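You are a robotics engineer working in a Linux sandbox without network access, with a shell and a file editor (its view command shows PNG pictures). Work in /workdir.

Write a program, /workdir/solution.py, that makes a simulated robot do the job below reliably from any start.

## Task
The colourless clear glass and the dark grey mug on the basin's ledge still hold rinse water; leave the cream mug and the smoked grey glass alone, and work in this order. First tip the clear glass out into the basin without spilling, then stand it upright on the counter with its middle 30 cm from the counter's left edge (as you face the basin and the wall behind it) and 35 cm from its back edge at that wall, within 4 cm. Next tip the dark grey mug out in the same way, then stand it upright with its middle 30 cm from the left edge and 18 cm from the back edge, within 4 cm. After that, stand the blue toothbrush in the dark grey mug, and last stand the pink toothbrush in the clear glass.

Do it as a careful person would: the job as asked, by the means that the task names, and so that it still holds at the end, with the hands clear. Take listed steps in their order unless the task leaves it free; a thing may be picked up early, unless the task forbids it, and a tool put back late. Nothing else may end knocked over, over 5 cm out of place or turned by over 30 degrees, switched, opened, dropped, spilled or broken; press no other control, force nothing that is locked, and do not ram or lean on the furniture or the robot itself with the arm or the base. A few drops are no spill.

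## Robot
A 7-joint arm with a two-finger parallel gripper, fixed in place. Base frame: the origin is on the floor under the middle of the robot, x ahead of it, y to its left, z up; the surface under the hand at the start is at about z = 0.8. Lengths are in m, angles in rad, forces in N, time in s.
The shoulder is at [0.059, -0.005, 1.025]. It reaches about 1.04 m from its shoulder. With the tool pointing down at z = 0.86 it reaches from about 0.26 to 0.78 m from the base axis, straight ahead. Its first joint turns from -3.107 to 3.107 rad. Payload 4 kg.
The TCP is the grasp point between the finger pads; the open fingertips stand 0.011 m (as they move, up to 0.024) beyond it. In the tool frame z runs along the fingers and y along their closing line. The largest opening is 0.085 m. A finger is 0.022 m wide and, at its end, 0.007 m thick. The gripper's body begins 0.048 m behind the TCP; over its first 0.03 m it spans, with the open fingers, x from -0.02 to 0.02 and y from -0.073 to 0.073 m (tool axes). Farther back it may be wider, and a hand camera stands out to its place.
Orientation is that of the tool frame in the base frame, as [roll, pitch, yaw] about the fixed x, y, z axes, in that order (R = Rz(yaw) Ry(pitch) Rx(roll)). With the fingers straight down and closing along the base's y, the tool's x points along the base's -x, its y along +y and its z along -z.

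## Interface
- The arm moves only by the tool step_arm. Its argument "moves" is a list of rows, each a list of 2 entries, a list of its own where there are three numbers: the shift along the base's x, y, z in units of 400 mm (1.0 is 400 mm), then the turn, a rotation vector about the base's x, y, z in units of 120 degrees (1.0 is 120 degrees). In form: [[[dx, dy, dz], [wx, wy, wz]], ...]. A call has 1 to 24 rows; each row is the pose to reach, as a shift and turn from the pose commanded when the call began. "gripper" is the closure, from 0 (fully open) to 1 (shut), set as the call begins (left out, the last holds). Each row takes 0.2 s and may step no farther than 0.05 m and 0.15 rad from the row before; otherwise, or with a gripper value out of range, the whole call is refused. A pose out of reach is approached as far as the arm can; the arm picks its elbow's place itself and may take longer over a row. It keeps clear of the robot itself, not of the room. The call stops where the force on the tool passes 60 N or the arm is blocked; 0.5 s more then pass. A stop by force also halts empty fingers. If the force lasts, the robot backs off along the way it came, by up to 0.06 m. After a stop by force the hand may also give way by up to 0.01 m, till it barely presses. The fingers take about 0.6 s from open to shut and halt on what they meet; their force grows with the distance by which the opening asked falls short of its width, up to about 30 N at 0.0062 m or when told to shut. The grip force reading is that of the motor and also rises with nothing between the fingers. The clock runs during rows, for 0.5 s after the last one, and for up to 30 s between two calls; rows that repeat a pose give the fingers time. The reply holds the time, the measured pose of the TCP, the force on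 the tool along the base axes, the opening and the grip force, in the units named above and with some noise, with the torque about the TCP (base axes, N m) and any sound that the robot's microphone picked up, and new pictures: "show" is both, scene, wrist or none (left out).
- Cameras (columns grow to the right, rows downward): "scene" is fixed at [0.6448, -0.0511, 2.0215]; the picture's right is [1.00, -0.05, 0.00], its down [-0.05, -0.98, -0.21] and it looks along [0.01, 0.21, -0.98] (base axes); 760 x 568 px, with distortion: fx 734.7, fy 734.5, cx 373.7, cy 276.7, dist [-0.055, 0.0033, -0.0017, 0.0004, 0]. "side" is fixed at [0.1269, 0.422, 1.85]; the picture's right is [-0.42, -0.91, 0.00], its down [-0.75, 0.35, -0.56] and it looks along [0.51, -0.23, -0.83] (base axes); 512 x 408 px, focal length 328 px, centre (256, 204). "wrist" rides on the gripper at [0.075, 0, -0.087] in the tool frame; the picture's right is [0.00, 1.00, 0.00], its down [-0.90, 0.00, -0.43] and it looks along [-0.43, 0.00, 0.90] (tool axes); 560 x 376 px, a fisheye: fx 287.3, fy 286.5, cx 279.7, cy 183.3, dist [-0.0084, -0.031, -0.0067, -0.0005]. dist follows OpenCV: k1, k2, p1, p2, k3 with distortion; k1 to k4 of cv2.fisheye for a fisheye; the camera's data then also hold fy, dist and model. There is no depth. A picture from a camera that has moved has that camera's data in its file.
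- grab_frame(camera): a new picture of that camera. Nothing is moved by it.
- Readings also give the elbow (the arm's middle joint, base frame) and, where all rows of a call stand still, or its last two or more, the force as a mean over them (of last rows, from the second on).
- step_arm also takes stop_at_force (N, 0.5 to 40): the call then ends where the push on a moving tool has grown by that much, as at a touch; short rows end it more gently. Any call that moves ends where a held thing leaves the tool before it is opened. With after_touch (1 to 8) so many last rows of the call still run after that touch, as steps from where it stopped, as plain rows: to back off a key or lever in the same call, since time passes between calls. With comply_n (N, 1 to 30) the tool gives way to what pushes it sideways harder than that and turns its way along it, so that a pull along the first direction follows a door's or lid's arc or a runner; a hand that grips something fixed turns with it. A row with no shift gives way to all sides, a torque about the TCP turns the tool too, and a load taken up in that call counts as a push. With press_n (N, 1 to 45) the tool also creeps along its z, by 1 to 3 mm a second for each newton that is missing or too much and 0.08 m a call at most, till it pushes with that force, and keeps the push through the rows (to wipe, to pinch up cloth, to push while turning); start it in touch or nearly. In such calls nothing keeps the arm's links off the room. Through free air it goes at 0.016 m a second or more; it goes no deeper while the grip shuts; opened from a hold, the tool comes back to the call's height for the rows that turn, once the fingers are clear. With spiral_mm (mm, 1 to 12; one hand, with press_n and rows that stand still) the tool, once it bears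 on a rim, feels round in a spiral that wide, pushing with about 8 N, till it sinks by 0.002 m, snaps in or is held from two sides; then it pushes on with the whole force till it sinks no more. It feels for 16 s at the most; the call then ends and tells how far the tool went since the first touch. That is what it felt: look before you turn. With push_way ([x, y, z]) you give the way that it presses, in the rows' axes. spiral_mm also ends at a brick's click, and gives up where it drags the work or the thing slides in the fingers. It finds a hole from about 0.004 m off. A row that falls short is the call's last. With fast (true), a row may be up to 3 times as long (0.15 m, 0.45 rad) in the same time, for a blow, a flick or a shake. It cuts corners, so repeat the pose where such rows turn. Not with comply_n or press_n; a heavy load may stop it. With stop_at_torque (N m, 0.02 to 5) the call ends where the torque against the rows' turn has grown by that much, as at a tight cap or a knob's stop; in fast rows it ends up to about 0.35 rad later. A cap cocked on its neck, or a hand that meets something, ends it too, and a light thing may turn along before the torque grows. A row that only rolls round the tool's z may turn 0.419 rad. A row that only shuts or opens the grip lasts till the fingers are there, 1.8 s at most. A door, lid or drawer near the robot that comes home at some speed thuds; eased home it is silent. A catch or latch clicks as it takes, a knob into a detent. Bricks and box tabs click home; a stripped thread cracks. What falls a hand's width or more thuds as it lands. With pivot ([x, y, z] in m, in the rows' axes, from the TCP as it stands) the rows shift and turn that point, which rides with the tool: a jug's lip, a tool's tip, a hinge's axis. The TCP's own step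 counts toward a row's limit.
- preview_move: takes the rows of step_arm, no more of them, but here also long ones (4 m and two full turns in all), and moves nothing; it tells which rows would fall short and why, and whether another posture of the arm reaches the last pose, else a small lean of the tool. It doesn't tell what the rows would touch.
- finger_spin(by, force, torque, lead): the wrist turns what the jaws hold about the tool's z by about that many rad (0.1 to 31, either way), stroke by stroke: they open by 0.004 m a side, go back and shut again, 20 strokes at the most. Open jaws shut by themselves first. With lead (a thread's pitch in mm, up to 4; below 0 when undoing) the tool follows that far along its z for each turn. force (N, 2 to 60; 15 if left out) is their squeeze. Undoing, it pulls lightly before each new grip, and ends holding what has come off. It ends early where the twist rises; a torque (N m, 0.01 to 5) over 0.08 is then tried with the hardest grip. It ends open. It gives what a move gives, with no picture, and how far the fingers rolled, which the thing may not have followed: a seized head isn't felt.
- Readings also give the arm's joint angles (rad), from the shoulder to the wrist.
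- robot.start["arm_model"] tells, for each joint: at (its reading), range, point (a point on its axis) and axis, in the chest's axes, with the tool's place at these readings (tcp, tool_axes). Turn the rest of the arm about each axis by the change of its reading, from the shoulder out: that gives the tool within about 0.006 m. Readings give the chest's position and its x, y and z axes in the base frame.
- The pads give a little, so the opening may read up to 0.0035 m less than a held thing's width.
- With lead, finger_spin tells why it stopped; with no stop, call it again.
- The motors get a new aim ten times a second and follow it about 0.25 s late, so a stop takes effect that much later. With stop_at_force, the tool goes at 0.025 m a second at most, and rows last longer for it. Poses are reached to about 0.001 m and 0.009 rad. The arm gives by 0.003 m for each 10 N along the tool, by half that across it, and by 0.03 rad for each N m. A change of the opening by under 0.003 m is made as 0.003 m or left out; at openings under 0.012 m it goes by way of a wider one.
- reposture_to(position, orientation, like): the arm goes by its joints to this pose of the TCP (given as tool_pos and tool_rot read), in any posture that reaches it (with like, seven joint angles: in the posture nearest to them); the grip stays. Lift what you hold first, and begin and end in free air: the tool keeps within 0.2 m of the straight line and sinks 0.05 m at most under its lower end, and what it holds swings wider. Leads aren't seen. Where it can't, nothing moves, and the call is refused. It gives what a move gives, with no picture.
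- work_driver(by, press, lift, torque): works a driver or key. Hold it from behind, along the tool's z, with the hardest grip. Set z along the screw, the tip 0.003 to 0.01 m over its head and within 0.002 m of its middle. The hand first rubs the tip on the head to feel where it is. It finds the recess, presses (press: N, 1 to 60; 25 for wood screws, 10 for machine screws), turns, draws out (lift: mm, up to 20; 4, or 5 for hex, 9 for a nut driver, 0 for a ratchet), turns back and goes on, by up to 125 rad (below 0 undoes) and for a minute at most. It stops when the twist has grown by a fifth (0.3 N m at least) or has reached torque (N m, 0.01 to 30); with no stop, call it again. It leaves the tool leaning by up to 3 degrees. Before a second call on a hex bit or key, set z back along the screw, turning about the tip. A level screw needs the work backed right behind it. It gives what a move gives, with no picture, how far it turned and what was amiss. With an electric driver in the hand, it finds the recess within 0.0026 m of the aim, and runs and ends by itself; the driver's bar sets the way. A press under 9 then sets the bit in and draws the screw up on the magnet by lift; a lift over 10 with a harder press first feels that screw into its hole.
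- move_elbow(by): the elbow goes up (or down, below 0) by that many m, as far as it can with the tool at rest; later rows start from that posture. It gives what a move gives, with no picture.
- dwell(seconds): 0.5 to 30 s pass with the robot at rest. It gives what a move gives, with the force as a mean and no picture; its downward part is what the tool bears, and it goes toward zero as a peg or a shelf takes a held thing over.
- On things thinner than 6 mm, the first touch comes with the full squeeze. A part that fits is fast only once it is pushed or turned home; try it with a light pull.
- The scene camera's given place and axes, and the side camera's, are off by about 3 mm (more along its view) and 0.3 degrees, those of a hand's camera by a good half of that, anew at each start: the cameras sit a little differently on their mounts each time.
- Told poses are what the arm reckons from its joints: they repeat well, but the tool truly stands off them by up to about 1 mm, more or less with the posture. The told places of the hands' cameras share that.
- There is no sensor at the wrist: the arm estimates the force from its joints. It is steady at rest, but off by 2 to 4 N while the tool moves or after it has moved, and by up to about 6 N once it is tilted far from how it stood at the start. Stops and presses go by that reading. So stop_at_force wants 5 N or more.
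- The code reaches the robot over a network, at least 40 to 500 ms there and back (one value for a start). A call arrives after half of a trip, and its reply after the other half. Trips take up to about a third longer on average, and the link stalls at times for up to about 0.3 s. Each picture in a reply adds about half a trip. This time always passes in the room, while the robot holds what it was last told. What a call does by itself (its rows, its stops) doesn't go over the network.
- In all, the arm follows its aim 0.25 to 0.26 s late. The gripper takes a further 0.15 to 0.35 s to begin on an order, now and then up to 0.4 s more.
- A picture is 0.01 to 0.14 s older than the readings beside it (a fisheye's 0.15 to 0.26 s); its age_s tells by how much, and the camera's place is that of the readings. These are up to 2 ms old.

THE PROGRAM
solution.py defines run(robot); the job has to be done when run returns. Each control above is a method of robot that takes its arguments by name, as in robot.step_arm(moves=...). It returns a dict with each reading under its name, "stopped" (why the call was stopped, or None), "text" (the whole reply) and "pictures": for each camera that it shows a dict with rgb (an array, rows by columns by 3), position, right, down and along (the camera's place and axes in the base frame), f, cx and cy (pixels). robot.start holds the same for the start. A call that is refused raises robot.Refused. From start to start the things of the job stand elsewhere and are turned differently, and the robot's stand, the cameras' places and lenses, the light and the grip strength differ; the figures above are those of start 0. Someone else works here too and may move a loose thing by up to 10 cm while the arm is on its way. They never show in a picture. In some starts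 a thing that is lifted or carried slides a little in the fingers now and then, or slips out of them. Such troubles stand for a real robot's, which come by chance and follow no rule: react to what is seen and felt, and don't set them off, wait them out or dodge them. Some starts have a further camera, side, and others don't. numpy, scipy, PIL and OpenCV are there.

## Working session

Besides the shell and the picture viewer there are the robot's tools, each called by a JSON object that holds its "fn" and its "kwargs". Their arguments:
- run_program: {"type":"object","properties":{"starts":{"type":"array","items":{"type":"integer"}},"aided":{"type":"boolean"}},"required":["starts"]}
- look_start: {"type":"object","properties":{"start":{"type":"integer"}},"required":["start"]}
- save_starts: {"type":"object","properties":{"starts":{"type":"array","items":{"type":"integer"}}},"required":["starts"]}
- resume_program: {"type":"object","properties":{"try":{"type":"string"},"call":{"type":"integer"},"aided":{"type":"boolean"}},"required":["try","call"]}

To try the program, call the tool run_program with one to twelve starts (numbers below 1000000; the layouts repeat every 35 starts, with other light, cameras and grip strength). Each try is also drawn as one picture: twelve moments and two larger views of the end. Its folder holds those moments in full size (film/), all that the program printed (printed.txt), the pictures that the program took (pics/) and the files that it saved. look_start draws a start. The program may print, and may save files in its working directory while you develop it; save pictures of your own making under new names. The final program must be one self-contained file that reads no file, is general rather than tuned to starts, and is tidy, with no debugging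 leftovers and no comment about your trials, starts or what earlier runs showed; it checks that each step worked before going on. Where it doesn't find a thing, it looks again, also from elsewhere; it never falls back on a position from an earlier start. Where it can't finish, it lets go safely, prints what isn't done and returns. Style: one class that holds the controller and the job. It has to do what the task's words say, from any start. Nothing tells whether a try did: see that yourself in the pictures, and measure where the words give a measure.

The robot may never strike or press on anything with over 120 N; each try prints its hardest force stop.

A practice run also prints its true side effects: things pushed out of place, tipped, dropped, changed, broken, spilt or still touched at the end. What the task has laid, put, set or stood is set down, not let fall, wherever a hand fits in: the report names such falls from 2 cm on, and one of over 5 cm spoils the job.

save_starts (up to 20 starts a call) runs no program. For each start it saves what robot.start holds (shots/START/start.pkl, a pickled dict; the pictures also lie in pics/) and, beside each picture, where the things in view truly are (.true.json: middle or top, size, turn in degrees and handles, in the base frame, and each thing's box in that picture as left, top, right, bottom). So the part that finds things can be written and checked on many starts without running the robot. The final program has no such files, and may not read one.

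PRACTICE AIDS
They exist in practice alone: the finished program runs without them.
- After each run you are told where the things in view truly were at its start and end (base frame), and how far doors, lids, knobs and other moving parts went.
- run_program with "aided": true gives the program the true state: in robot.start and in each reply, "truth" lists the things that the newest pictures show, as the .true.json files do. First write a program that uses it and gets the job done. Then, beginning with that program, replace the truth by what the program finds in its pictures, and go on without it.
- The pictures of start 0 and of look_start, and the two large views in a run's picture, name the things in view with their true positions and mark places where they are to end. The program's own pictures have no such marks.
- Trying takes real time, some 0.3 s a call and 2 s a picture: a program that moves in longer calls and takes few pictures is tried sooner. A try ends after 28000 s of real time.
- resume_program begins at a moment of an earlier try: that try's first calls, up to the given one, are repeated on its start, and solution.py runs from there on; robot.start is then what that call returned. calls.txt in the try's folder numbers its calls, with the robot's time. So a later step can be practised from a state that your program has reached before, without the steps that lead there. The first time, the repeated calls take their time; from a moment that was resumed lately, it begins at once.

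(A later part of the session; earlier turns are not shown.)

```bash
cd /workdir && sed -n 1,420p solution.py
```

```text
"""Tip the clear glass and the dark mug out into the basin, stand them on the counter, and put
the blue toothbrush into the mug and the pink one into the glass.

Everything is planned in the vanity's frame: its origin is on the floor under the counter's back
left corner, x points at the wall, y to the left and z up. A pose is (position, rotation matrix).
"""
import itertools

import cv2
import numpy as np
from scipy.spatial.transform import Rotation

UP = np.array([0.0, 0.0, 1.0])

# The furniture.
COUNTER, LEDGE = 0.8, 0.922
COUNTER_FRONT, COUNTER_LEFT, LEDGE_FRONT = -0.84, 0.004, -0.115
BASIN_FRONT, BASIN_LEFT, BASIN_RIGHT, BASIN_CORNER = -0.437, -0.418, -0.922, 0.045
BASIN_MIDDLE = (BASIN_LEFT + BASIN_RIGHT) / 2
TAP = [((-0.05, -0.675, 0.92), (-0.05, -0.675, 1.08), 0.026),
       ((-0.05, -0.675, 1.05), (-0.185, -0.675, 1.055), 0.02),
       ((-0.05, -0.675, 1.095), (-0.125, -0.622, 1.1), 0.018)]
WALL_RELIEF = (0.99, 1.03, 1.2, 1.4), (0, 0.035, 0.12, 0.15)  # heights, and how far it stands out
POUR_SPOT = np.array([-0.27, -0.57])

# The cups: outer radius by height, where they go, and the height and pitch of the grip.
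GLASS, MUG = "clear glass", "dark grey mug"
CUPS = {
    GLASS: dict(heights=(0, 0.085), radii=(0.029, 0.0375), mouth=0.0375, plain=0.45,
                goal=np.array([-0.35, -0.30, COUNTER]), grip=0.039, pitch=21),
    MUG: dict(heights=(0, 0.018, 0.032, 0.058, 0.087), radii=(0.033, 0.0385, 0.04, 0.043, 0.045),
              mouth=0.0418, plain=0.75, goal=np.array([-0.18, -0.30, COUNTER]), grip=0.023, pitch=26),
}
CUP_FLOOR, HANDLE_RADIUS, HANDLE_REACH = 0.008, 0.0055, 0.038
ASKEW = 12  # degrees; a cup that leans less settles on its foot by itself

# The hand's way to a cup as (back, up) from the grip: flat under the tap, steep on the counter.
FLAT_WAY = ((0.14, 0.1), (0.11, 0.055), (0.065, 0.02), (0.03, 0.005), (0.015, 0.002), (0, 0))
STEEP_WAY = ((0.11, 0.17), (0.09, 0.13), (0.05, 0.09), (0.035, 0.04), (0.02, 0.012), (0, 0))

# A toothbrush, measured from its middle toward its head.
BRUSH_END, SLEEVE, NECK, BRUSH_RADIUS = 0.095, (-0.071, 0.001), (0.018, 0.058), 0.0045
LONGEST_SLIDE = 0.06  # from the grip at the neck until the head is between the pads
BLUE, PINK = "blue toothbrush", "pink toothbrush"
HOMES = {BLUE: MUG, PINK: GLASS}
TINTS = {BLUE: (-0.25, 0.52), PINK: (0.37, 0.22)}  # log red and blue over green, beyond the counter's
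DARKEST = {BLUE: -2.0, PINK: -1.2}

# Where to look.
SURVEY_SPOT = np.array([-0.2, -0.35, 0.86])
CUP_PLACES = [np.array(place) for place in (
    (-0.07, -0.53, LEDGE), (-0.27, -0.27, COUNTER), (-0.52, -0.27, COUNTER), (-0.07, -0.81, LEDGE))]
BRUSH_PLACES = [np.array((x, y, COUNTER)) for x, y in (
    (-0.53, -0.33), (-0.27, -0.25), (-0.55, -0.62), (-0.62, -0.15), (-0.28, -0.65))]

OPEN, NARROW = 0.085, 0.028
WRIST_BEHIND, ARM_REACH = 0.31, 0.722
WRIST_CAMERA = np.array([0.075, 0, -0.087])


def unit(vector):
    return vector / np.linalg.norm(vector, axis=-1, keepdims=True)


def turn(axis, degrees):
    return cv2.Rodrigues(np.asarray(axis, float) * np.radians(degrees))[0]


def level(heading):
    return turn(UP, heading)[:, 0]


def attitude(heading, pitch, roll=0):
    """The tool pointing along a heading and pitched down (degrees), with its camera on top."""
    ahead = np.array([[0, 0, 1.0], [0, -1, 0], [1, 0, 0]])
    return turn(UP, heading) @ turn((0, 1, 0), pitch) @ ahead @ turn(UP, roll)


def segment_distance(points, first, last):
    span = np.subtract(last, first)
    share = np.clip((points - first) @ span / (span @ span), 0, 1)
    return np.linalg.norm(points - first - share[..., None] * span, axis=-1)


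def prism_distance(beside, above):
    """Signed distance from an upright solid, given the distances from its side and its top."""
    outside = np.hypot(np.maximum(beside, 0), np.maximum(above, 0))
    return outside + np.minimum(np.maximum(beside, above), 0)


def pieces(first, last, count, points=13):
    """A range cut into pieces, each as a row of evenly spaced values."""
    cuts = np.linspace(first, last, count + 1)
    return np.linspace(cuts[:-1], cuts[1:], points, axis=1)


def around(angle, radius, height):
    """Points given by their angle (rad) and radius round the z axis, and their height."""
    return np.stack(np.broadcast_arrays(radius * np.cos(angle), radius * np.sin(angle), height), axis=-1)


def climb(score, start, steps, reach):
    """Search a grid round a start, then ever finer ones; returns the best values and their score."""
    best, steps = np.array(start, float), np.array(steps, float)
    for _ in range(3):
        trials = best + steps * list(itertools.product(*[range(-far, far + 1) for far in reach]))
        scores = score(trials)
        best, steps, reach = trials[scores.argmax()], steps / 2.5, np.minimum(reach, 2)
    return best, scores.max()


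def edge_slopes(image):
    """A colour picture's slopes by column and by row, as multiples of the slopes nearby."""
    slopes = [cv2.Sobel(image, cv2.CV_32F, *order, scale=1 / 8) for order in ((1, 0), (0, 1))]
    strength = np.sqrt((slopes[0] ** 2 + slopes[1] ** 2).sum(axis=2))
    nearby = cv2.GaussianBlur(np.nan_to_num(strength), (0, 0), 5)[..., None] + 0.003
    return [slope / nearby for slope in slopes]


def sample(image, pixels):
    """A picture's values at these pixels; NaN outside it."""
    rows = pixels.reshape(len(pixels), -1, 2).astype(np.float32)
    values = cv2.remap(image, rows, None, cv2.INTER_LINEAR, borderValue=(np.nan,) * 4)
    return values.reshape(pixels.shape[:-1] + image.shape[2:])


class Job:
    def __init__(self, robot):
        self.robot = robot
        self.state = robot.start
        self.origin, self.axes = np.zeros(3), np.eye(3)
        self.camera_offset = np.zeros(3)  # how far the wrist camera is off its told place, in the tool frame
        self.counter_colour = None        # log red, green and blue in the wrist camera
        self.cups = {}        # name: middle of the foot
        self.handle = None    # heading of the mug's handle if known; from the hand's heading while held
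        self.emptied = set()  # names of the cups that have been tipped out
        self.spots = {}       # name: where the cup's foot is to stand
        self.brushes = {}     # name: (middle, direction toward the head)
        self.held = None      # name of what is in the fingers
        self.load = None      # a held brush's (middle, direction) or cup's (foot, axis), in the tool frame
        self.checked = False  # whether nothing has been touched since the last check began
        model = robot.start["arm_model"]
        chest = np.array(robot.start["chest position"])
        self.joints_at = np.array(model["at"])
        self.joint_range = np.array(model["range"])
        self.joint_points = np.array(model["point"]) + chest
        self.joint_axes = unit(np.array(model["axis"]))
        self.tool_at = np.array(model["tcp"]) + chest, np.array(model["tool_axes"]).T

    # ------------------------------------------------------------------ kinematics

    def local(self, point):
        return (np.asarray(point) - self.origin) @ self.axes

    def pose(self):
        rotation = Rotation.from_euler("xyz", self.state["tool_rot"]).as_matrix()
        return self.local(self.state["tool_pos"]), self.axes.T @ rotation

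    def bearing(self, point):
        """The heading from the arm's first joint to a point."""
        x, y, _ = point - self.local(self.joint_points[0])
        return np.degrees(np.arctan2(y, x))

    def spare_reach(self, pose):
        wrist = pose[0] - WRIST_BEHIND * pose[1][:, 2]
        return ARM_REACH - np.linalg.norm(wrist - self.local(self.joint_points[1]))

    def is_handy(self, pose):
        """Whether the wrist is in front of the robot at a pose, and the arm neither cramped nor stretched."""
        x, y, _ = pose[0] - WRIST_BEHIND * pose[1][:, 2] - self.local(np.zeros(3))
        return x > 0.12 and np.hypot(x, y) > 0.27 and 0.01 < self.spare_reach(pose) < ARM_REACH - 0.36

    def forward(self, joints):
        """The tool's pose, and each joint's point and axis, at these joint angles."""
        rotation, shift = self.axes.T, self.local(np.zeros(3))
        points, axes = [], []
        for point, axis, change in zip(self.joint_points, self.joint_axes, joints - self.joints_at):
            points.append(rotation @ point + shift)
            axes.append(rotation @ axis)
            rotation = rotation @ cv2.Rodrigues(axis * change)[0]
            shift = points[-1] - rotation @ point
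        pose = rotation @ self.tool_at[0] + shift, rotation @ self.tool_at[1]
        return pose, np.array(points), np.array(axes)

    def inverse(self, pose, joints):
        """Joint angles near the given ones that reach the pose with the elbow up, or None."""
        low, high = self.joint_range.T + np.array([[0.12], [-0.12]])
        for count in range(70):
            (position, rotation), points, axes = self.forward(joints)
            twist = Rotation.from_matrix(pose[1] @ rotation.T).as_rotvec()
            error = np.r_[pose[0] - position, 0.3 * twist]
            if count > 20 and np.linalg.norm(error) < 5e-4:
                return joints
            jacobian = np.vstack([np.cross(axes, position - points).T, 0.3 * axes.T])
            pull = -0.3 * joints * (0, 0, 1, 0, 0, 0, 0) * (count < 15)
            step = pull + jacobian.T @ np.linalg.solve(
                jacobian @ jacobian.T + 1e-4 * np.eye(6), error - jacobian @ pull)
            joints = np.clip(joints + step / max(1, np.abs(step).max() / 0.4), low, high)
        return None

    def postures(self, pose, for_cup=False):
        """The postures that reach a pose, the handiest first; for a cup, with the wrist bent up."""
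        now = np.array(self.state["joint angles"])
        x, y, _ = self.origin + self.axes @ (pose[0] - WRIST_BEHIND * pose[1][:, 2])
        seeds = [np.array([np.arctan2(y, x), 0.5, 0, 1.6, 0, bend, roll])
                 for bend in (-0.8, 0.8) for roll in (-2.2, 0, 2.2)]
        found = [self.inverse(pose, seed) for seed in seeds]
        found = [joints for joints in found if joints is not None and abs(joints[2]) < 1]
        return sorted(found, key=lambda joints: 0.1 * np.abs(joints - now).max()
                      + abs(joints[2]) + abs(joints[4]) + 2 * (for_cup and joints[5] > 0))

    # ------------------------------------------------------------------ room to move

    @staticmethod
    def fingertip(opening):
        """How far the fingertips stand beyond the TCP."""
        return np.sqrt(0.0575 ** 2 - (0.037 - (OPEN - opening) / 2) ** 2) - 0.033

    def hand_balls(self, opening, loaded=True):
        """Balls (x, y, z, radius) in the tool frame that cover the hand and what it holds."""
        gap, tip, share = opening / 2, self.fingertip(opening), opening / OPEN
        knuckle = (0.007, 0.057 + 0.009 * share, -0.064 - 0.022 * share, 0.007)
        elbow = (0.007, gap + 0.024, tip - 0.053, 0.007)
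        quarter = np.vstack([
            np.linspace((0.0075, gap + 0.0035, tip - 0.0035, 0.004),
                        (0.0075, gap + 0.0035, tip - 0.034, 0.004), 5),
            np.linspace((0.007, gap + 0.01, tip - 0.041, 0.007), elbow, 3),
            np.linspace(elbow, knuckle, 4),
            np.linspace(knuckle, (0.007, 0.035, -0.1, 0.01), 3),
            np.linspace((0.013, gap + 0.005, tip - 0.048, 0.007), (0.013, 0.013, -0.078, 0.007), 3)])
        balls = [quarter * (x, y, 1, 1) for x in (-1, 1) for y in (-1, 1)]
        balls += [np.linspace((0, 0, -0.1, 0.038), (0, 0, -0.24, 0.04), 7),
                  np.linspace((0, 0, -0.27, 0.048), (0, 0, -0.33, 0.05), 3),
                  [(-0.042, y, z, 0.013) for y in (-0.007, 0.007) for z in (-0.093, -0.11)],
                  [(0.08, 0, -0.098, 0.02)],
                  np.linspace((0.058, -0.03, -0.151, 0.021), (0.058, 0.03, -0.151, 0.021), 4)]
        if loaded and self.held in HOMES:
            middle, direction = self.load
            along = np.linspace(-BRUSH_END, BRUSH_END, 25)[:, None]
            balls.append(np.c_[middle + along * direction, np.full(25, 0.007)])
        elif loaded and self.held in CUPS:
            foot, axis = self.load
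            balls.append([np.r_[foot + height * axis, 0.05] for height in (0.025, 0.065)])
        return np.vstack(balls)

    @staticmethod
    def handle_line(foot, heading, angles):
        """Points along the middle of the mug's handle, by their angle (rad) round its loop."""
        radius, height = 0.047 + 0.03 * np.cos(angles), 0.047 + 0.027 * np.sin(angles)
        return foot + around(np.radians(heading), radius, height)

    def room_distance(self, points, without=None, brushes=True):
        """Distance from the wall, basin, tap, cups and brushes, leaving out the named thing."""
        x, y, z = np.moveaxis(points, -1, 0)
        distances = [-x - np.interp(z, *WALL_RELIEF)]
        front = BASIN_FRONT + BASIN_CORNER - x
        side = np.maximum(y - BASIN_LEFT, BASIN_RIGHT - y) + BASIN_CORNER
        taper = np.interp(z, (COUNTER, LEDGE), (0.018, 0))
        distances.append(prism_distance(prism_distance(front, side) - BASIN_CORNER + taper, z - LEDGE))
        distances += [segment_distance(points, first, last) - radius for first, last, radius in TAP]
        for name, foot in self.cups.items():
            if name not in (without, self.held):
                cup = CUPS[name]
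                radius = np.interp(z - foot[2], cup["heights"], cup["radii"])
                distances.append(prism_distance(np.hypot(x - foot[0], y - foot[1]) - radius,
                                                z - foot[2] - cup["heights"][-1]))
        if MUG in self.cups and self.held != MUG and self.handle is not None:
            distances += [np.linalg.norm(points - point, axis=-1) - HANDLE_RADIUS
                          for point in self.handle_line(self.cups[MUG], self.handle, np.linspace(-1.7, 1.7, 12))]
        for name, (middle, direction) in self.brushes.items():
            if brushes and name not in (without, self.held):
                ends = middle - BRUSH_END * direction, middle + BRUSH_END * direction
                distances.append(segment_distance(points, *ends) - 0.009)
        return np.min(distances, axis=0)

    def clearance(self, poses, opening, without=None, counter=False, loaded=True):
        """The hand's distance from the room at each of these poses."""
        balls = self.hand_balls(opening, loaded)
        points = np.array([position + balls[:, :3] @ rotation.T for position, rotation in poses])
        distance = self.room_distance(points, without)
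        if counter:
            distance = np.minimum(distance, points[..., 2] - COUNTER)
        return (distance - balls[:, 3]).min(axis=1)

    def is_clear(self, poses):
        """Whether a way keeps the hand well off the room; near its ends it may be as close as they are."""
        room = self.clearance(poses, self.opening(), counter=True)
        leeway = np.linspace(-0.006, 0.1, len(poses))
        needed = np.minimum(room[0] + leeway, max(room[-1], 0.006) + leeway[::-1])
        return (room > np.minimum(needed, 0.025)).all()

    # ------------------------------------------------------------------ moving

    def command(self, control, **arguments):
        self.state = getattr(self.robot, control)(**arguments)
        return not self.state["stopped"]

    def opening(self):
        return float(np.clip(self.state["grip_width"], 0, OPEN))

    def grip(self, opening):
        self.command("step_arm", moves=[[[0, 0, 0], [0, 0, 0]]], gripper=1 - opening / OPEN)

    def arrived(self, pose):
        """Whether the tool is at this pose; an arm that lags under a load is given time."""
        for allowed in (0.003, 0.006, 0.006):
            if np.linalg.norm(pose[0] - self.pose()[0]) > allowed:
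                self.command("dwell", seconds=1)
        position, rotation = self.pose()
        angle = Rotation.from_matrix(pose[1] @ rotation.T).magnitude()
        return np.linalg.norm(pose[0] - position) < 0.006 and angle < 0.06

    @staticmethod
    def line(start, end, stride, twist=0.09):
        """Evenly spaced poses from just after start to end."""
        shift = end[0] - start[0]
        spin = Rotation.from_matrix(end[1] @ start[1].T).as_rotvec()
        count = int(max(np.linalg.norm(shift) / stride, np.linalg.norm(spin) / twist)) + 1
        return [(start[0] + share * shift, cv2.Rodrigues(share * spin)[0] @ start[1])
                for share in np.arange(1, count + 1) / count]

    def follow(self, poses, **options):
        """Run through closely spaced poses; True if the last one was reached without a stop."""
        for first in range(0, len(poses), 24):
            chunk = poses[first:first + 24]
            position, rotation = self.pose()
            rows = [[(self.axes @ (p - position) / 0.4).tolist(),
                     (self.axes @ Rotation.from_matrix(r @ rotation.T).as_rotvec(degrees=True)
                      / 120).tolist()] for p, r in chunk]
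            if not self.command("step_arm", moves=rows, **options) or not self.arrived(chunk[-1]):
                return False
        return True

    def glide(self, *poses, stride=0.025, **options):
        """Move in straight lines through the poses."""
        corners = (self.pose(),) + poses
        return self.follow([pose for start, end in zip(corners, poses)
                            for pose in self.line(start, end, stride)], **options)

    def shift(self, *offsets, **options):
        """Move through these offsets from where the tool is, without turning it."""
        position, rotation = self.pose()
        return self.glide(*[(position + offset, rotation) for offset in offsets], **options)

    def swing(self, pose, for_cup=False):
        """Go to a pose along a way that is clear of the room: by the joints in short hops, else straight."""
        now = np.array(self.state["joint angles"])
        postures = self.postures(pose, for_cup)[:1 if for_cup else 4]
        for joints, arch in itertools.product(postures, (0, 0.1, 0.2, 0.35, 0.5)):
            hops = max(int(np.abs(joints - now)[:6].max() / 0.7) + 1, 3 if arch else 1)
            share = np.linspace(0, 1, hops + 1)[:, None]
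            stops = now + share * (joints - now) - arch * np.sin(np.pi * share) * (0, 1, 0, 0, 0, 0, 0)
            way = np.vstack(np.linspace(stops[:-1], stops[1:], 36 // hops, axis=1))
            if self.is_clear([self.forward(step)[0] for step in way]):
                try:
                    return (all(self.hop(self.forward(stop)[0], stop) for stop in stops[1:-1])
                            and self.hop(pose, joints))
                except self.robot.Refused:
                    break
        straight = self.line(self.pose(), pose, 0.025)
        return self.is_clear([self.pose()] + straight) and self.follow(straight)

    def hop(self, pose, joints):
        return self.command(
            "reposture_to", position=(self.origin + self.axes @ pose[0]).tolist(),
            orientation=Rotation.from_matrix(self.axes @ pose[1]).as_euler("xyz").tolist(),
            like=joints.tolist())

    def touch_down(self, pose, beyond):
        """Lower what is held onto what it is to rest on, which is expected at this pose."""
        end = pose[0] - beyond * UP, pose[1]
        for force in (6, 9):
            self.glide(end, stride=0.003, stop_at_force=force)
            if self.pose()[0][2] < pose[0][2] + 0.004:
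                break

    def rise(self):
        """Draw the hand back along its fingers and up, until it is above everything."""
        position, rotation = self.pose()
        if position[2] < LEDGE + 0.08:
            back = -0.05 * rotation[:, 2]
            self.shift(back, back + max(LEDGE + 0.09 - position[2] - back[2], 0) * UP)

    # ------------------------------------------------------------------ seeing

    def view(self, picture, mask_hand=True):
        """A picture with the maps that the fits use; what the hand or the lens rim hides is NaN."""
        logs = cv2.GaussianBlur(np.log(picture["rgb"].astype(np.float32) + 12), (0, 0), 1.0)
        view = dict(picture, logs=logs, slopes=edge_slopes(logs))
        if picture.get("model") == "fisheye":
            position, rotation = self.pose()
            view["position"] = picture["position"] + self.axes @ rotation @ self.camera_offset
            rows, columns = np.indices(logs.shape[:2])
            hidden = np.uint8(np.hypot(columns - view["cx"], rows - view["cy"]) > view["f"])
            balls = self.hand_balls(self.opening(), loaded=self.held in HOMES)
            balls = balls[(balls[:, 2] > balls[:, 0] - 0.12) & mask_hand]
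            pixels = self.project(view, position + balls[:, :3] @ rotation.T)
            sizes = view["f"] * balls[:, 3] / np.linalg.norm(balls[:, :3] - WRIST_CAMERA, axis=1)
            for pixel, size in zip(pixels.round().astype(int), sizes):
                cv2.circle(hidden, pixel.tolist(), int(size) + 3, 1, -1)
            for image in (logs, *view["slopes"]):
                image[hidden > 0] = np.nan
        return view

    def look(self, camera="wrist", mask_hand=True):
        self.command("dwell", seconds=0.5)
        return self.view(self.robot.grab_frame(camera=camera)["pictures"][camera], mask_hand)

    def look_at(self, point, dip, distance, aside=0, offsets=(-0.05, 0.05), **options):
        """Wrist views of a point from side by side; steeper and farther if the arm needs the room."""
        heading = self.bearing(point) + aside
        for steeper, farther in itertools.product(range(0, 60, 8), (0, 0.04, 0.08)):
            rotation = attitude(heading, dip + steeper - 12)
            eye = point - (distance + farther) * attitude(heading, dip + steeper)[:, 2]
            poses = [(eye - rotation @ WRIST_CAMERA + offset * level(heading + 90), rotation)
                     for offset in offsets]
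            way = poses[:1] + self.line(poses[0], poses[-1], 0.02)
            if (all(map(self.is_handy, way)) and self.clearance(way, self.opening(), counter=True).min() > 0.026
                    and self.swing(poses[0])):
                return [self.look(**options)] + [self.look(**options) for pose in poses[1:] if self.glide(pose)]
```

```bash
cd /workdir && sed -n 420,830p solution.py
```

```text
                return [self.look(**options)] + [self.look(**options) for pose in poses[1:] if self.glide(pose)]
        return []

    def eye(self, view):
        return self.local(view["position"])

    def camera_axes(self, view):
        return np.array([view[name] for name in ("right", "down", "along")]) @ self.axes

    def project(self, view, points):
        """The pixels at which a camera shows these points."""
        x, y, z = np.moveaxis((points - self.eye(view)) @ self.camera_axes(view).T, -1, 0)
        k = view.get("dist", np.zeros(5))
        radius = np.hypot(x, y) + 1e-9
        if view.get("model") == "fisheye":
            angle = np.minimum(np.arctan2(radius, z), 1.4)
            scale = angle * np.polyval([*k[::-1], 1], angle ** 2) / radius
            u, v = x * scale, y * scale
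        else:
            u, v = np.array([x, y]) / np.maximum(z, radius / 1.5)
            square = u * u + v * v
            scale = np.polyval([k[4], k[1], k[0], 1], square) + 2 * (k[2] * v + k[3] * u)
            u, v = u * scale + k[3] * square, v * scale + k[2] * square
        return np.stack([view["cx"] + view["f"] * u,
                         view["cy"] + view.get("fy", view["f"]) * v], axis=-1)

    def rays(self, view, pixels):
        """The directions in which a camera sees these pixels."""
        matrix = np.array([[view["f"], 0, view["cx"]],
                           [0, view.get("fy", view["f"]), view["cy"]], [0, 0, 1]])
        lens = cv2.fisheye if view.get("model") == "fisheye" else cv2
        flat = lens.undistortPoints(np.float64(pixels)[:, None], matrix,
                                    np.float64(view.get("dist", np.zeros(5))))[:, 0]
        return unit(np.c_[flat, np.ones(len(flat))] @ self.camera_axes(view))

    def curve_slopes(self, view, curves):
        """A view's mean colour slope across and along each short curve (..., points, 3)."""
        pixels = self.project(view, curves).astype(np.float32)
        middles = (pixels[..., 1:, :] + pixels[..., :-1, :]) / 2
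        along = unit(np.diff(pixels, axis=-2) + 1e-9)
        by_column, by_row = (sample(image, middles) for image in view["slopes"])
        return ((by_column * along[..., 1:] - by_row * along[..., :1]).mean(axis=-2),
                (by_column * along[..., :1] + by_row * along[..., 1:]).mean(axis=-2))

    def edge_scores(self, view, curves):
        """How plainly each short curve shows as an edge: about 1 if it does."""
        across, along = np.linalg.norm(self.curve_slopes(view, curves), axis=-1)
        return np.nan_to_num(np.maximum(across - 2 * along, 0), nan=0.1)

    def calibrate_wrist(self, view):
        """Find where the wrist camera truly sits from the edges of the open finger pads."""
        position, rotation = self.pose()
        gap, tip = self.opening() / 2, self.fingertip(self.opening())
        edges = np.vstack([pieces((-0.011, 1, tip - 0.002), (-0.011, 1, tip - 0.034), 2),
                           pieces((-0.009, 1, tip), (0.009, 1, tip), 2)])
        edges = np.vstack([edges * (1, side * gap, 1) for side in (-1, 1)])
        offset, score = climb(
            lambda trials: self.edge_scores(
                view, position + (edges - trials[:, None, None]) @ rotation.T).mean(axis=1),
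            np.zeros(3), (0.001,) * 3, (7, 7, 7))
        if score > 1.5:
            self.camera_offset = self.camera_offset + offset

    # ------------------------------------------------------------------ finding the vanity

    @staticmethod
    def vanity_edges():
        """Short curves along the counter's edges and the crest of the basin's rim."""
        front, crest = BASIN_FRONT + BASIN_CORNER, BASIN_CORNER - 0.004
        left, right = BASIN_LEFT - BASIN_CORNER, BASIN_RIGHT + BASIN_CORNER
        return np.vstack([
            pieces((0, COUNTER_LEFT, COUNTER), (COUNTER_FRONT, COUNTER_LEFT, COUNTER), 10),
            pieces((COUNTER_FRONT, 0, COUNTER), (COUNTER_FRONT, right, COUNTER), 8),
            pieces((0.005, 0, COUNTER), (0.005, BASIN_LEFT, COUNTER), 6),
            pieces((0, left + crest, LEDGE), (front, left + crest, LEDGE), 6),
            pieces((0, right - crest, LEDGE), (front, right - crest, LEDGE), 6),
            pieces((front - crest, left, LEDGE), (front - crest, right, LEDGE), 6),
            (front, left, 0) + around(pieces(np.pi / 2, np.pi, 1), crest, LEDGE),
            (front, right, 0) + around(pieces(-np.pi, -np.pi / 2, 1), crest, LEDGE)])

    def guess_vanity(self, view):
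        """Try every place and heading of the vanity against the edges that a fixed camera shows."""
        self.origin, self.axes = np.zeros(3), np.eye(3)
        cell, size = 0.012, 256
        x, y = (np.indices((3 * size, 3 * size)) - 1) * cell / 3 - size * cell / 2
        curves = self.vanity_edges()
        points, steps = curves[:, 1:].reshape(-1, 3), np.diff(curves, axis=1).reshape(-1, 3)
        spectra = {}
        for height in (COUNTER, LEDGE):
            plan = sample(view["logs"], self.project(view, np.dstack([x, y, height + 0 * x])))
            by_y, by_x = edge_slopes(plan)
            lines = np.nan_to_num((by_y - 1j * by_x) ** 2).sum(axis=2)
            spectra[height] = np.fft.fft2(lines.reshape(size, 3, size, 3).mean(axis=(1, 3)))
        best = -np.inf
        for heading in np.arange(0, 360, 1.5):
            axes, total = turn(UP, heading), 0
            cells = np.int32(np.round(points @ axes[:2].T / cell)) % size
            lines = (unit(steps) @ (axes[0] + 1j * axes[1])) ** 2
            for height, spectrum in spectra.items():
                template = np.zeros((size, size), complex)
                np.add.at(template, tuple(cells.T), lines * np.isclose(points[:, 2], height))
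                total = total + spectrum * np.fft.fft2(template).conj()
            scores = np.fft.ifft2(total).real
            if scores.max() > best:
                best, place = scores.max(), np.unravel_index(scores.argmax(), scores.shape)
                self.origin, self.axes = np.r_[(np.array(place) - size / 2) * cell, 0], axes

    def fit_vanity(self, view):
        """Shift and turn the vanity's frame onto the edges in a view; True if they show well."""
        pivot = np.array([BASIN_FRONT, BASIN_LEFT, 0])
        curves = self.vanity_edges() - pivot

        def score(trials):
            moved = [curves @ turn(UP, heading).T + pivot + (x, y, 0) for x, y, heading in trials]
            return self.edge_scores(view, np.array(moved)).mean(axis=1)

        (x, y, heading), best = climb(score, np.zeros(3), (0.004, 0.004, 0.5), (6, 6, 4))
        self.origin = self.origin + self.axes @ (pivot + (x, y, 0) - turn(UP, heading) @ pivot)
        self.axes = self.axes @ turn(UP, heading)
        return best > 0.7

    def glimpse_vanity(self):
        """Find the vanity roughly from a fixed camera, with the arm turned aside if it is in the way."""
        cameras = [camera for camera in ("scene", "side") if camera in self.robot.start["pictures"]]
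        for swerve in (0, 30, -60):
            position, rotation = self.pose()
            base, spin = self.local(np.zeros(3)), turn(UP, swerve)
            self.glide((base + spin @ (position - base), spin @ rotation))
            for camera in cameras:
                view = self.look(camera)
                self.guess_vanity(view)
                if self.fit_vanity(view):
                    return
        raise RuntimeError("the vanity is not to be seen")

    def locate_vanity(self):
        """Find the vanity exactly from the wrist camera, and note the counter's colour in it."""
        self.glimpse_vanity()
        for dip, aside in ((47, 0), (52, -20), (52, 20)):
            for first in self.look_at(SURVEY_SPOT, dip, 0.48, aside, offsets=(0,), mask_hand=False):
                self.calibrate_wrist(first)
                view = self.look()
                if self.fit_vanity(view):
                    green = view["logs"][..., 1]
                    self.counter_colour = np.median(view["logs"][green > np.nanpercentile(green, 60)], axis=0)
                    return
        raise RuntimeError("the wrist camera does not show the vanity")

    # ------------------------------------------------------------------ finding cups

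    def cup_edges(self, name, view, feet):
        """Short curves along the mouth, sides and foot that a cup at each of these places shows."""
        heights, radii, mouth = (CUPS[name][key] for key in ("heights", "radii", "mouth"))
        x, y, above = (self.eye(view) - feet).T[..., None, None]
        facing = np.arctan2(y, x)
        z = pieces(0.004, heights[-1] - 0.008, 3)
        radius, lower, upper = (np.interp(z + step, heights, radii) for step in (0, -0.004, 0.004))
        cone = radius + (upper - lower) / 0.008 * (above - z)
        grazing = np.arccos(np.clip(cone / np.hypot(x, y), -1, 0.95))
        return feet[:, None, None] + np.hstack([
            around(facing + pieces(0, 2 * np.pi, 8), mouth, heights[-1]),
            around(facing + grazing, radius, z), around(facing - grazing, radius, z),
            around(facing + pieces(-1, 1, 3) * grazing[:, :1, :1], radii[0], 0)])

    def outline_score(self, views, curves_in):
        """The mean score of the curves (..., curves, points, 3) of an outline, by their size in each view."""
        total = 0
        for view in views:
            curves = curves_in(view)
            sizes = np.linalg.norm(np.diff(unit(curves[..., ::4, :] - self.eye(view)), axis=-2), axis=-1)
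            total += np.average(np.minimum(self.edge_scores(view, curves), 1.2), axis=-1, weights=sizes.sum(axis=-1))
        return total / len(views)

    def cup_scores(self, name, views, feet, water=False):
        """How plainly the views show a cup at each place, with a water line at any one height."""
        scores = self.outline_score(views, lambda view: self.cup_edges(name, view, feet))
        if not water:
            return scores
        z = np.arange(0.016, 0.05, 0.0015)[:, None, None]
        lines = around(pieces(0, 2 * np.pi, 8), np.interp(z, CUPS[name]["heights"], CUPS[name]["radii"]), z)
        return (2 * scores + self.outline_score(views, lambda _: feet[:, None, None, None] + lines).max(axis=1)) / 3

    def disc_colours(self, views, middle, radii):
        """The log colours that the views show on some level circles round a point."""
        points = middle + around(np.linspace(0, 2 * np.pi, 40), np.array(radii)[:, None], 0)
        logs = np.vstack([sample(view["logs"], self.project(view, points)) for view in views])
        return logs[np.isfinite(logs[..., 0])]

    def is_dark_mug(self, views, foot):
        """Tell the dark mug from a light one by its black mouth."""
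        mouth = self.disc_colours(views, foot + CUPS[MUG]["heights"][-1] * UP, (0.012, 0.024, 0.033))
        return len(mouth) > 20 and np.percentile(mouth[:, 1], 20) < self.counter_colour[1] - 1.5

    def is_clear_glass(self, views, foot, score):
        """Tell the clear glass by its light and its bluish water, and by no mug fitting there as well."""
        inside = self.disc_colours(views, foot + 0.015 * UP, (0.008, 0.018, 0.025))
        floor = self.disc_colours(views, foot, (0.045, 0.055))
        if min(len(inside), len(floor)) < 20:
            return False
        red, green, blue = np.median(inside, axis=0) - np.percentile(floor, 75, axis=0)
        return (green > -0.4 and (foot[2] < LEDGE or blue - red > 0.05)
                and all(rival < score for _, rival in self.cup_fits(MUG, views, foot, 0.03)))

    def cup_fits(self, name, views, near, within):
        """The best few fits of a cup that stands near a place, as (foot, score)."""
        x, y = np.mgrid[-within:within:0.003, -within:within:0.003].reshape(2, -1) + near[:2, None]
        on_ledge = (x > LEDGE_FRONT) & (BASIN_RIGHT < y) & (y < BASIN_LEFT)
        feet = np.c_[x, y, np.where(on_ledge, LEDGE, COUNTER)]
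        room = self.room_distance(feet + 0.07 * UP, without=name, brushes=False)
        feet = feet[(room > CUPS[name]["radii"][-1] - 0.012) & (x > COUNTER_FRONT) & (y < 0)]
        scores = np.concatenate([[]] + [self.cup_scores(name, views, feet[first:first + 2000])
                                        for first in range(0, len(feet), 2000)])
        fits = []
        while len(fits) < 4 and scores.max(initial=0) > 0.15:
            foot = feet[scores.argmax()]
            scores[np.linalg.norm(feet - foot, axis=1) < 0.012] = 0
            water = name == GLASS and foot[2] == LEDGE
            fits.append(climb(lambda trials: self.cup_scores(name, views, trials, water),
                              foot, (0.0015, 0.0015, 0), (2, 2, 0)))
        return fits

    def see_cup(self, name, views, near, within=0.12):
        """Where the views show a cup near a place, or None; a fit counts more where it is expected."""
        expected = self.cups.get(name, np.inf)
        fits = [(foot, score + 0.13 * (np.linalg.norm(foot - expected) < 0.006))
                for foot, score in (self.cup_fits(name, views, near, within) if views else ())]
        for foot, score in sorted(fits, key=lambda fit: -fit[1]):
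            if score > CUPS[name]["plain"] and (
                    self.is_dark_mug(views, foot) if name == MUG else self.is_clear_glass(views, foot, score)):
                self.cups[name] = foot
                return foot
        return None

    def cup_has_moved(self, name):
        """Whether the wrist camera shows a cup plainly, and clearly off where it was measured."""
        return any(score > CUPS[name]["plain"] + 0.15 and np.linalg.norm(foot - self.cups[name]) > 0.03
                   for foot, score in self.cup_fits(name, [self.look()], self.cups[name], 0.11))

    def see_held_cup(self):
        """Measure how the held mug sits: gripped low as it is, it may swing round the closing line."""
        if self.held != MUG:
            return
        view, (position, rotation) = self.look(), self.pose()

        def score(trials):
            scores = np.zeros(len(trials))
            for lean in np.unique(trials[:, 0]):
                rows = trials[:, 0] == lean
                upright = rotation @ turn((0, 1, 0), lean) @ attitude(0, 0).T
                axes = dict(zip(("right", "down", "along"), self.camera_axes(view) @ upright @ self.axes.T))
                seen = dict(view, position=self.origin + self.axes @ ((self.eye(view) - position) @ upright), **axes)
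                feet = np.c_[trials[rows, 2], 0 * trials[rows, 0], -trials[rows, 1]]
                scores[rows] = self.cup_scores(MUG, [seen], feet)
            return scores

        start = CUPS[MUG]["pitch"] - 15, CUPS[MUG]["grip"] + 0.005, 0.003
        (lean, height, depth), best = climb(score, start, (2.5, 0.002, 0.002), (18, 13, 7))
        axes = turn((0, 1, 0), lean)
        if best > 0.55 and axes[:, 0] @ self.load[1] < np.cos(np.radians(8)):
            self.load = axes @ (-height, 0, depth), axes[:, 0]

    def see_handle(self, views):
        """Note where the mug's handle points, if it shows plainly."""
        headings = np.arange(-180, 180, 6)
        lines = np.array([self.handle_line(self.cups[MUG], heading, pieces(-1.45, 1.45, 5))
                          for heading in headings])
        scores = []
        for view, side in itertools.product(views, (-1, 1)):
            across = unit(np.cross(np.gradient(lines, axis=2), lines - self.eye(view)))
            scores.append(self.edge_scores(view, lines + side * HANDLE_RADIUS * across))
        scores = np.minimum(scores, 1.2).mean(axis=(0, 2))
        if scores.max() > 0.5:
            self.handle = headings[scores.argmax()]

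    def find_cup(self, name):
        """Look for a cup where it should be, then along the ledge and over the counter."""
        places = [self.cups[name]] if name in self.cups else []
        for place, (dip, aside) in itertools.product(places + CUP_PLACES, ((50, 0), (50, -25), (70, 20))):
            views = self.look_at(place + 0.03 * UP, dip, 0.29, aside, offsets=(-0.04, 0.04))
            if self.see_cup(name, views, place, 0.15) is not None:
                if name == MUG:
                    self.see_handle(views)
                return
        raise RuntimeError(f"the {name} is not to be seen")

    # ------------------------------------------------------------------ finding brushes

    def sleeve_rays(self, name, view):
        """The directions in which a view shows the ends of a brush's coloured sleeve, or None."""
        red, green, blue = np.moveaxis(view["logs"] - self.counter_colour, -1, 0)
        tint = np.array(TINTS[name]) * (1.5, 1)
        off = np.hypot(1.5 * (red - green) - tint[0], blue - green - tint[1]) / np.linalg.norm(tint)
        off[~(green > DARKEST[name])] = np.inf
        count, labels = cv2.connectedComponents(np.uint8(off < 0.5))
        true_pixels = np.bincount(labels[off < 0.3], minlength=count)
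        if true_pixels.max() < 12:
            return None
        pixels = np.argwhere(labels == true_pixels.argmax())[:, ::-1]
        middle = pixels.mean(axis=0)
        axis = np.linalg.svd(pixels - middle, full_matrices=False)[2][0]
        return self.rays(view, middle + np.outer(np.percentile((pixels - middle) @ axis, (1, 99)), axis))

    def sleeve_ends(self, name, views):
        """Both ends of a brush's sleeve from two views, the lower end first, or None."""
        rays = [self.sleeve_rays(name, view) for view in views]
        if len(rays) < 2 or rays[0] is None or rays[1] is None:
            return None
        eyes = [self.eye(view) for view in views]
        if np.diff(rays[0], axis=0)[0] @ np.diff(rays[1], axis=0)[0] < 0:
            rays[1] = rays[1][::-1]
        flat = [eye + ray * (COUNTER + 0.007 - eye[2]) / ray[:, 2:] for eye, ray in zip(eyes, rays)]
        if np.linalg.norm(flat[0] - flat[1], axis=1).max() < 0.004:
            return np.mean(flat, axis=0) * (1, 1, 0) + (COUNTER + BRUSH_RADIUS) * UP
        normals = unit(np.array([np.cross(*pair) for pair in rays]))
        ends = []
        for pair in zip(*rays):  # where the sleeve lies is surer than where it ends
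            rows = np.vstack([normals, 0.1 * np.cross(pair, normals)])
            ends.append(np.linalg.lstsq(rows, (rows * (2 * eyes)).sum(axis=1), rcond=None)[0])
        return np.array(sorted(ends, key=lambda end: end[2]))

    def brush_score(self, views, middle, direction):
        """How plainly the views show the neck and head of a brush that lies like this; 0 if it is cut off."""
        whole = middle + np.linspace(SLEEVE[0] - 0.01, NECK[1], 30)[:, None] * direction
        along = pieces(0.008, 0.09, 4)[..., None]
        line = middle + along * direction
        half = np.interp(along, (0, 0.02, 0.06, 0.072), (0.006, 0.004, 0.004, 0.0065))
        shifts = np.linspace(-0.003, 0.003, 7)[:, None, None, None]
        scores = []
        for view in views:
            if np.isnan(sample(view["logs"], self.project(view, whole))).any():
                return 0
            across = unit(np.cross(direction, line - self.eye(view)))
            sides = np.array([self.curve_slopes(view, line + (shifts + side * half) * across)[0] for side in (-1, 1)])
            left, right = sides / np.maximum(np.linalg.norm(sides, axis=-1, keepdims=True) / 1.2, 1)
            scores.append(np.nan_to_num(np.linalg.norm(left - right, axis=-1) / 2).max(axis=0).mean())
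        return np.mean(scores)

    def see_brush(self, name, views):
        """Whether two views show a brush plainly; if so, note how it lies."""
        ends = self.sleeve_ends(name, views)
        if ends is None:
            return False
        ways = unit(ends - ends[::-1])
        fits = list(zip(ends + 0.0015 * ways, ways))
        scores = [self.brush_score(views, *fit) for fit in fits]
        shortest = 0.03 if ways[1, 2] > 0.5 else 0.055
        if max(scores) < 0.8 or not shortest < np.linalg.norm(ends[1] - ends[0]) < 0.085:
            return False
        self.brushes[name] = fits[np.argmax(scores)]
        return True

    def sleeve_at(self, name, view, height):
        """The ends of a brush's sleeve from one view, taken to be at this height, or None."""
        rays, eye = self.sleeve_rays(name, view), self.eye(view)
        if rays is None or rays[:, 2].max() > -0.3:
            return None
        return eye + rays * (height - eye[2]) / rays[:, 2:]

    def find_brush(self, name):
        """Look for a brush where it should be, then all over; look closer where its colour shows."""
        places = [self.brushes[name][0]] if name in self.brushes else []
        for place in places + BRUSH_PLACES:
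            blanks = 0
            for dip, aside in ((65, 0), (55, -40), (55, 40), (80, 0), (45, 0)):
                views = self.look_at(place, dip, 0.32, aside)
                if self.see_brush(name, views) and np.linalg.norm(self.brushes[name][0] - place) < 0.15:
                    return
                glimpses = [self.sleeve_at(name, view, place[2]) for view in views]
                glimpses = [ends.mean(axis=0) for ends in glimpses if ends is not None]
                blanks += bool(views) and not glimpses
                place = glimpses[0] if glimpses else place
                if blanks == 2:
                    break
        raise RuntimeError(f"the {name} is not to be seen")

    def brush_has_moved(self, name):
        """Whether the wrist camera shows a brush's sleeve clearly off where it was measured."""
        middle, direction = self.brushes[name]
        view = self.look(mask_hand=False)
        rays = self.sleeve_rays(name, view)
        if rays is None:
            return False
        sleeve = middle + np.linspace(SLEEVE[0] - 0.015, SLEEVE[1] + 0.015, 50)[:, None] * direction
        misses = np.linalg.norm(np.cross(rays[:, None], sleeve - self.eye(view)), axis=-1)
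        return misses.min(axis=1).max() > 0.008

    def brush_has_slid(self):
        """Whether the held brush's sleeve has sunk away from the pads; if so, reckon with the worst."""
        view, (position, rotation) = self.look(mask_hand=False), self.pose()
        middle, direction = self.load
        rays = self.sleeve_rays(self.held, view)
        top = unit(position + rotation @ (middle + SLEEVE[1] * direction) - self.eye(view))
        if rays is not None and ((rays - top) @ rotation[:, 0]).max() > -0.05:
            return False
        self.load = middle - LONGEST_SLIDE * direction, direction
        return True

    # ------------------------------------------------------------------ cups

    @staticmethod
    def cup_way(name, foot, heading, aside=0.0):
        """The poses by which the open hand comes to a cup, from far off to the grip."""
        cup, ahead = CUPS[name], level(heading)
        grip = foot + cup["grip"] * UP - 0.003 * ahead + aside * level(heading + 90)
        steps = FLAT_WAY if foot[2] > COUNTER + 0.05 else STEEP_WAY
        return [(grip - back * ahead + up * UP, attitude(heading, cup["pitch"])) for back, up in steps]

    def best_side(self, name, foot, asides=(0.0,), failed=()):
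        """The room that the hand has at a cup from its best side, that heading, and a side step."""
        natural = self.bearing(foot)
        if name == MUG and foot[2] > COUNTER + 0.05:  # a handle is hard to see against the tap
```

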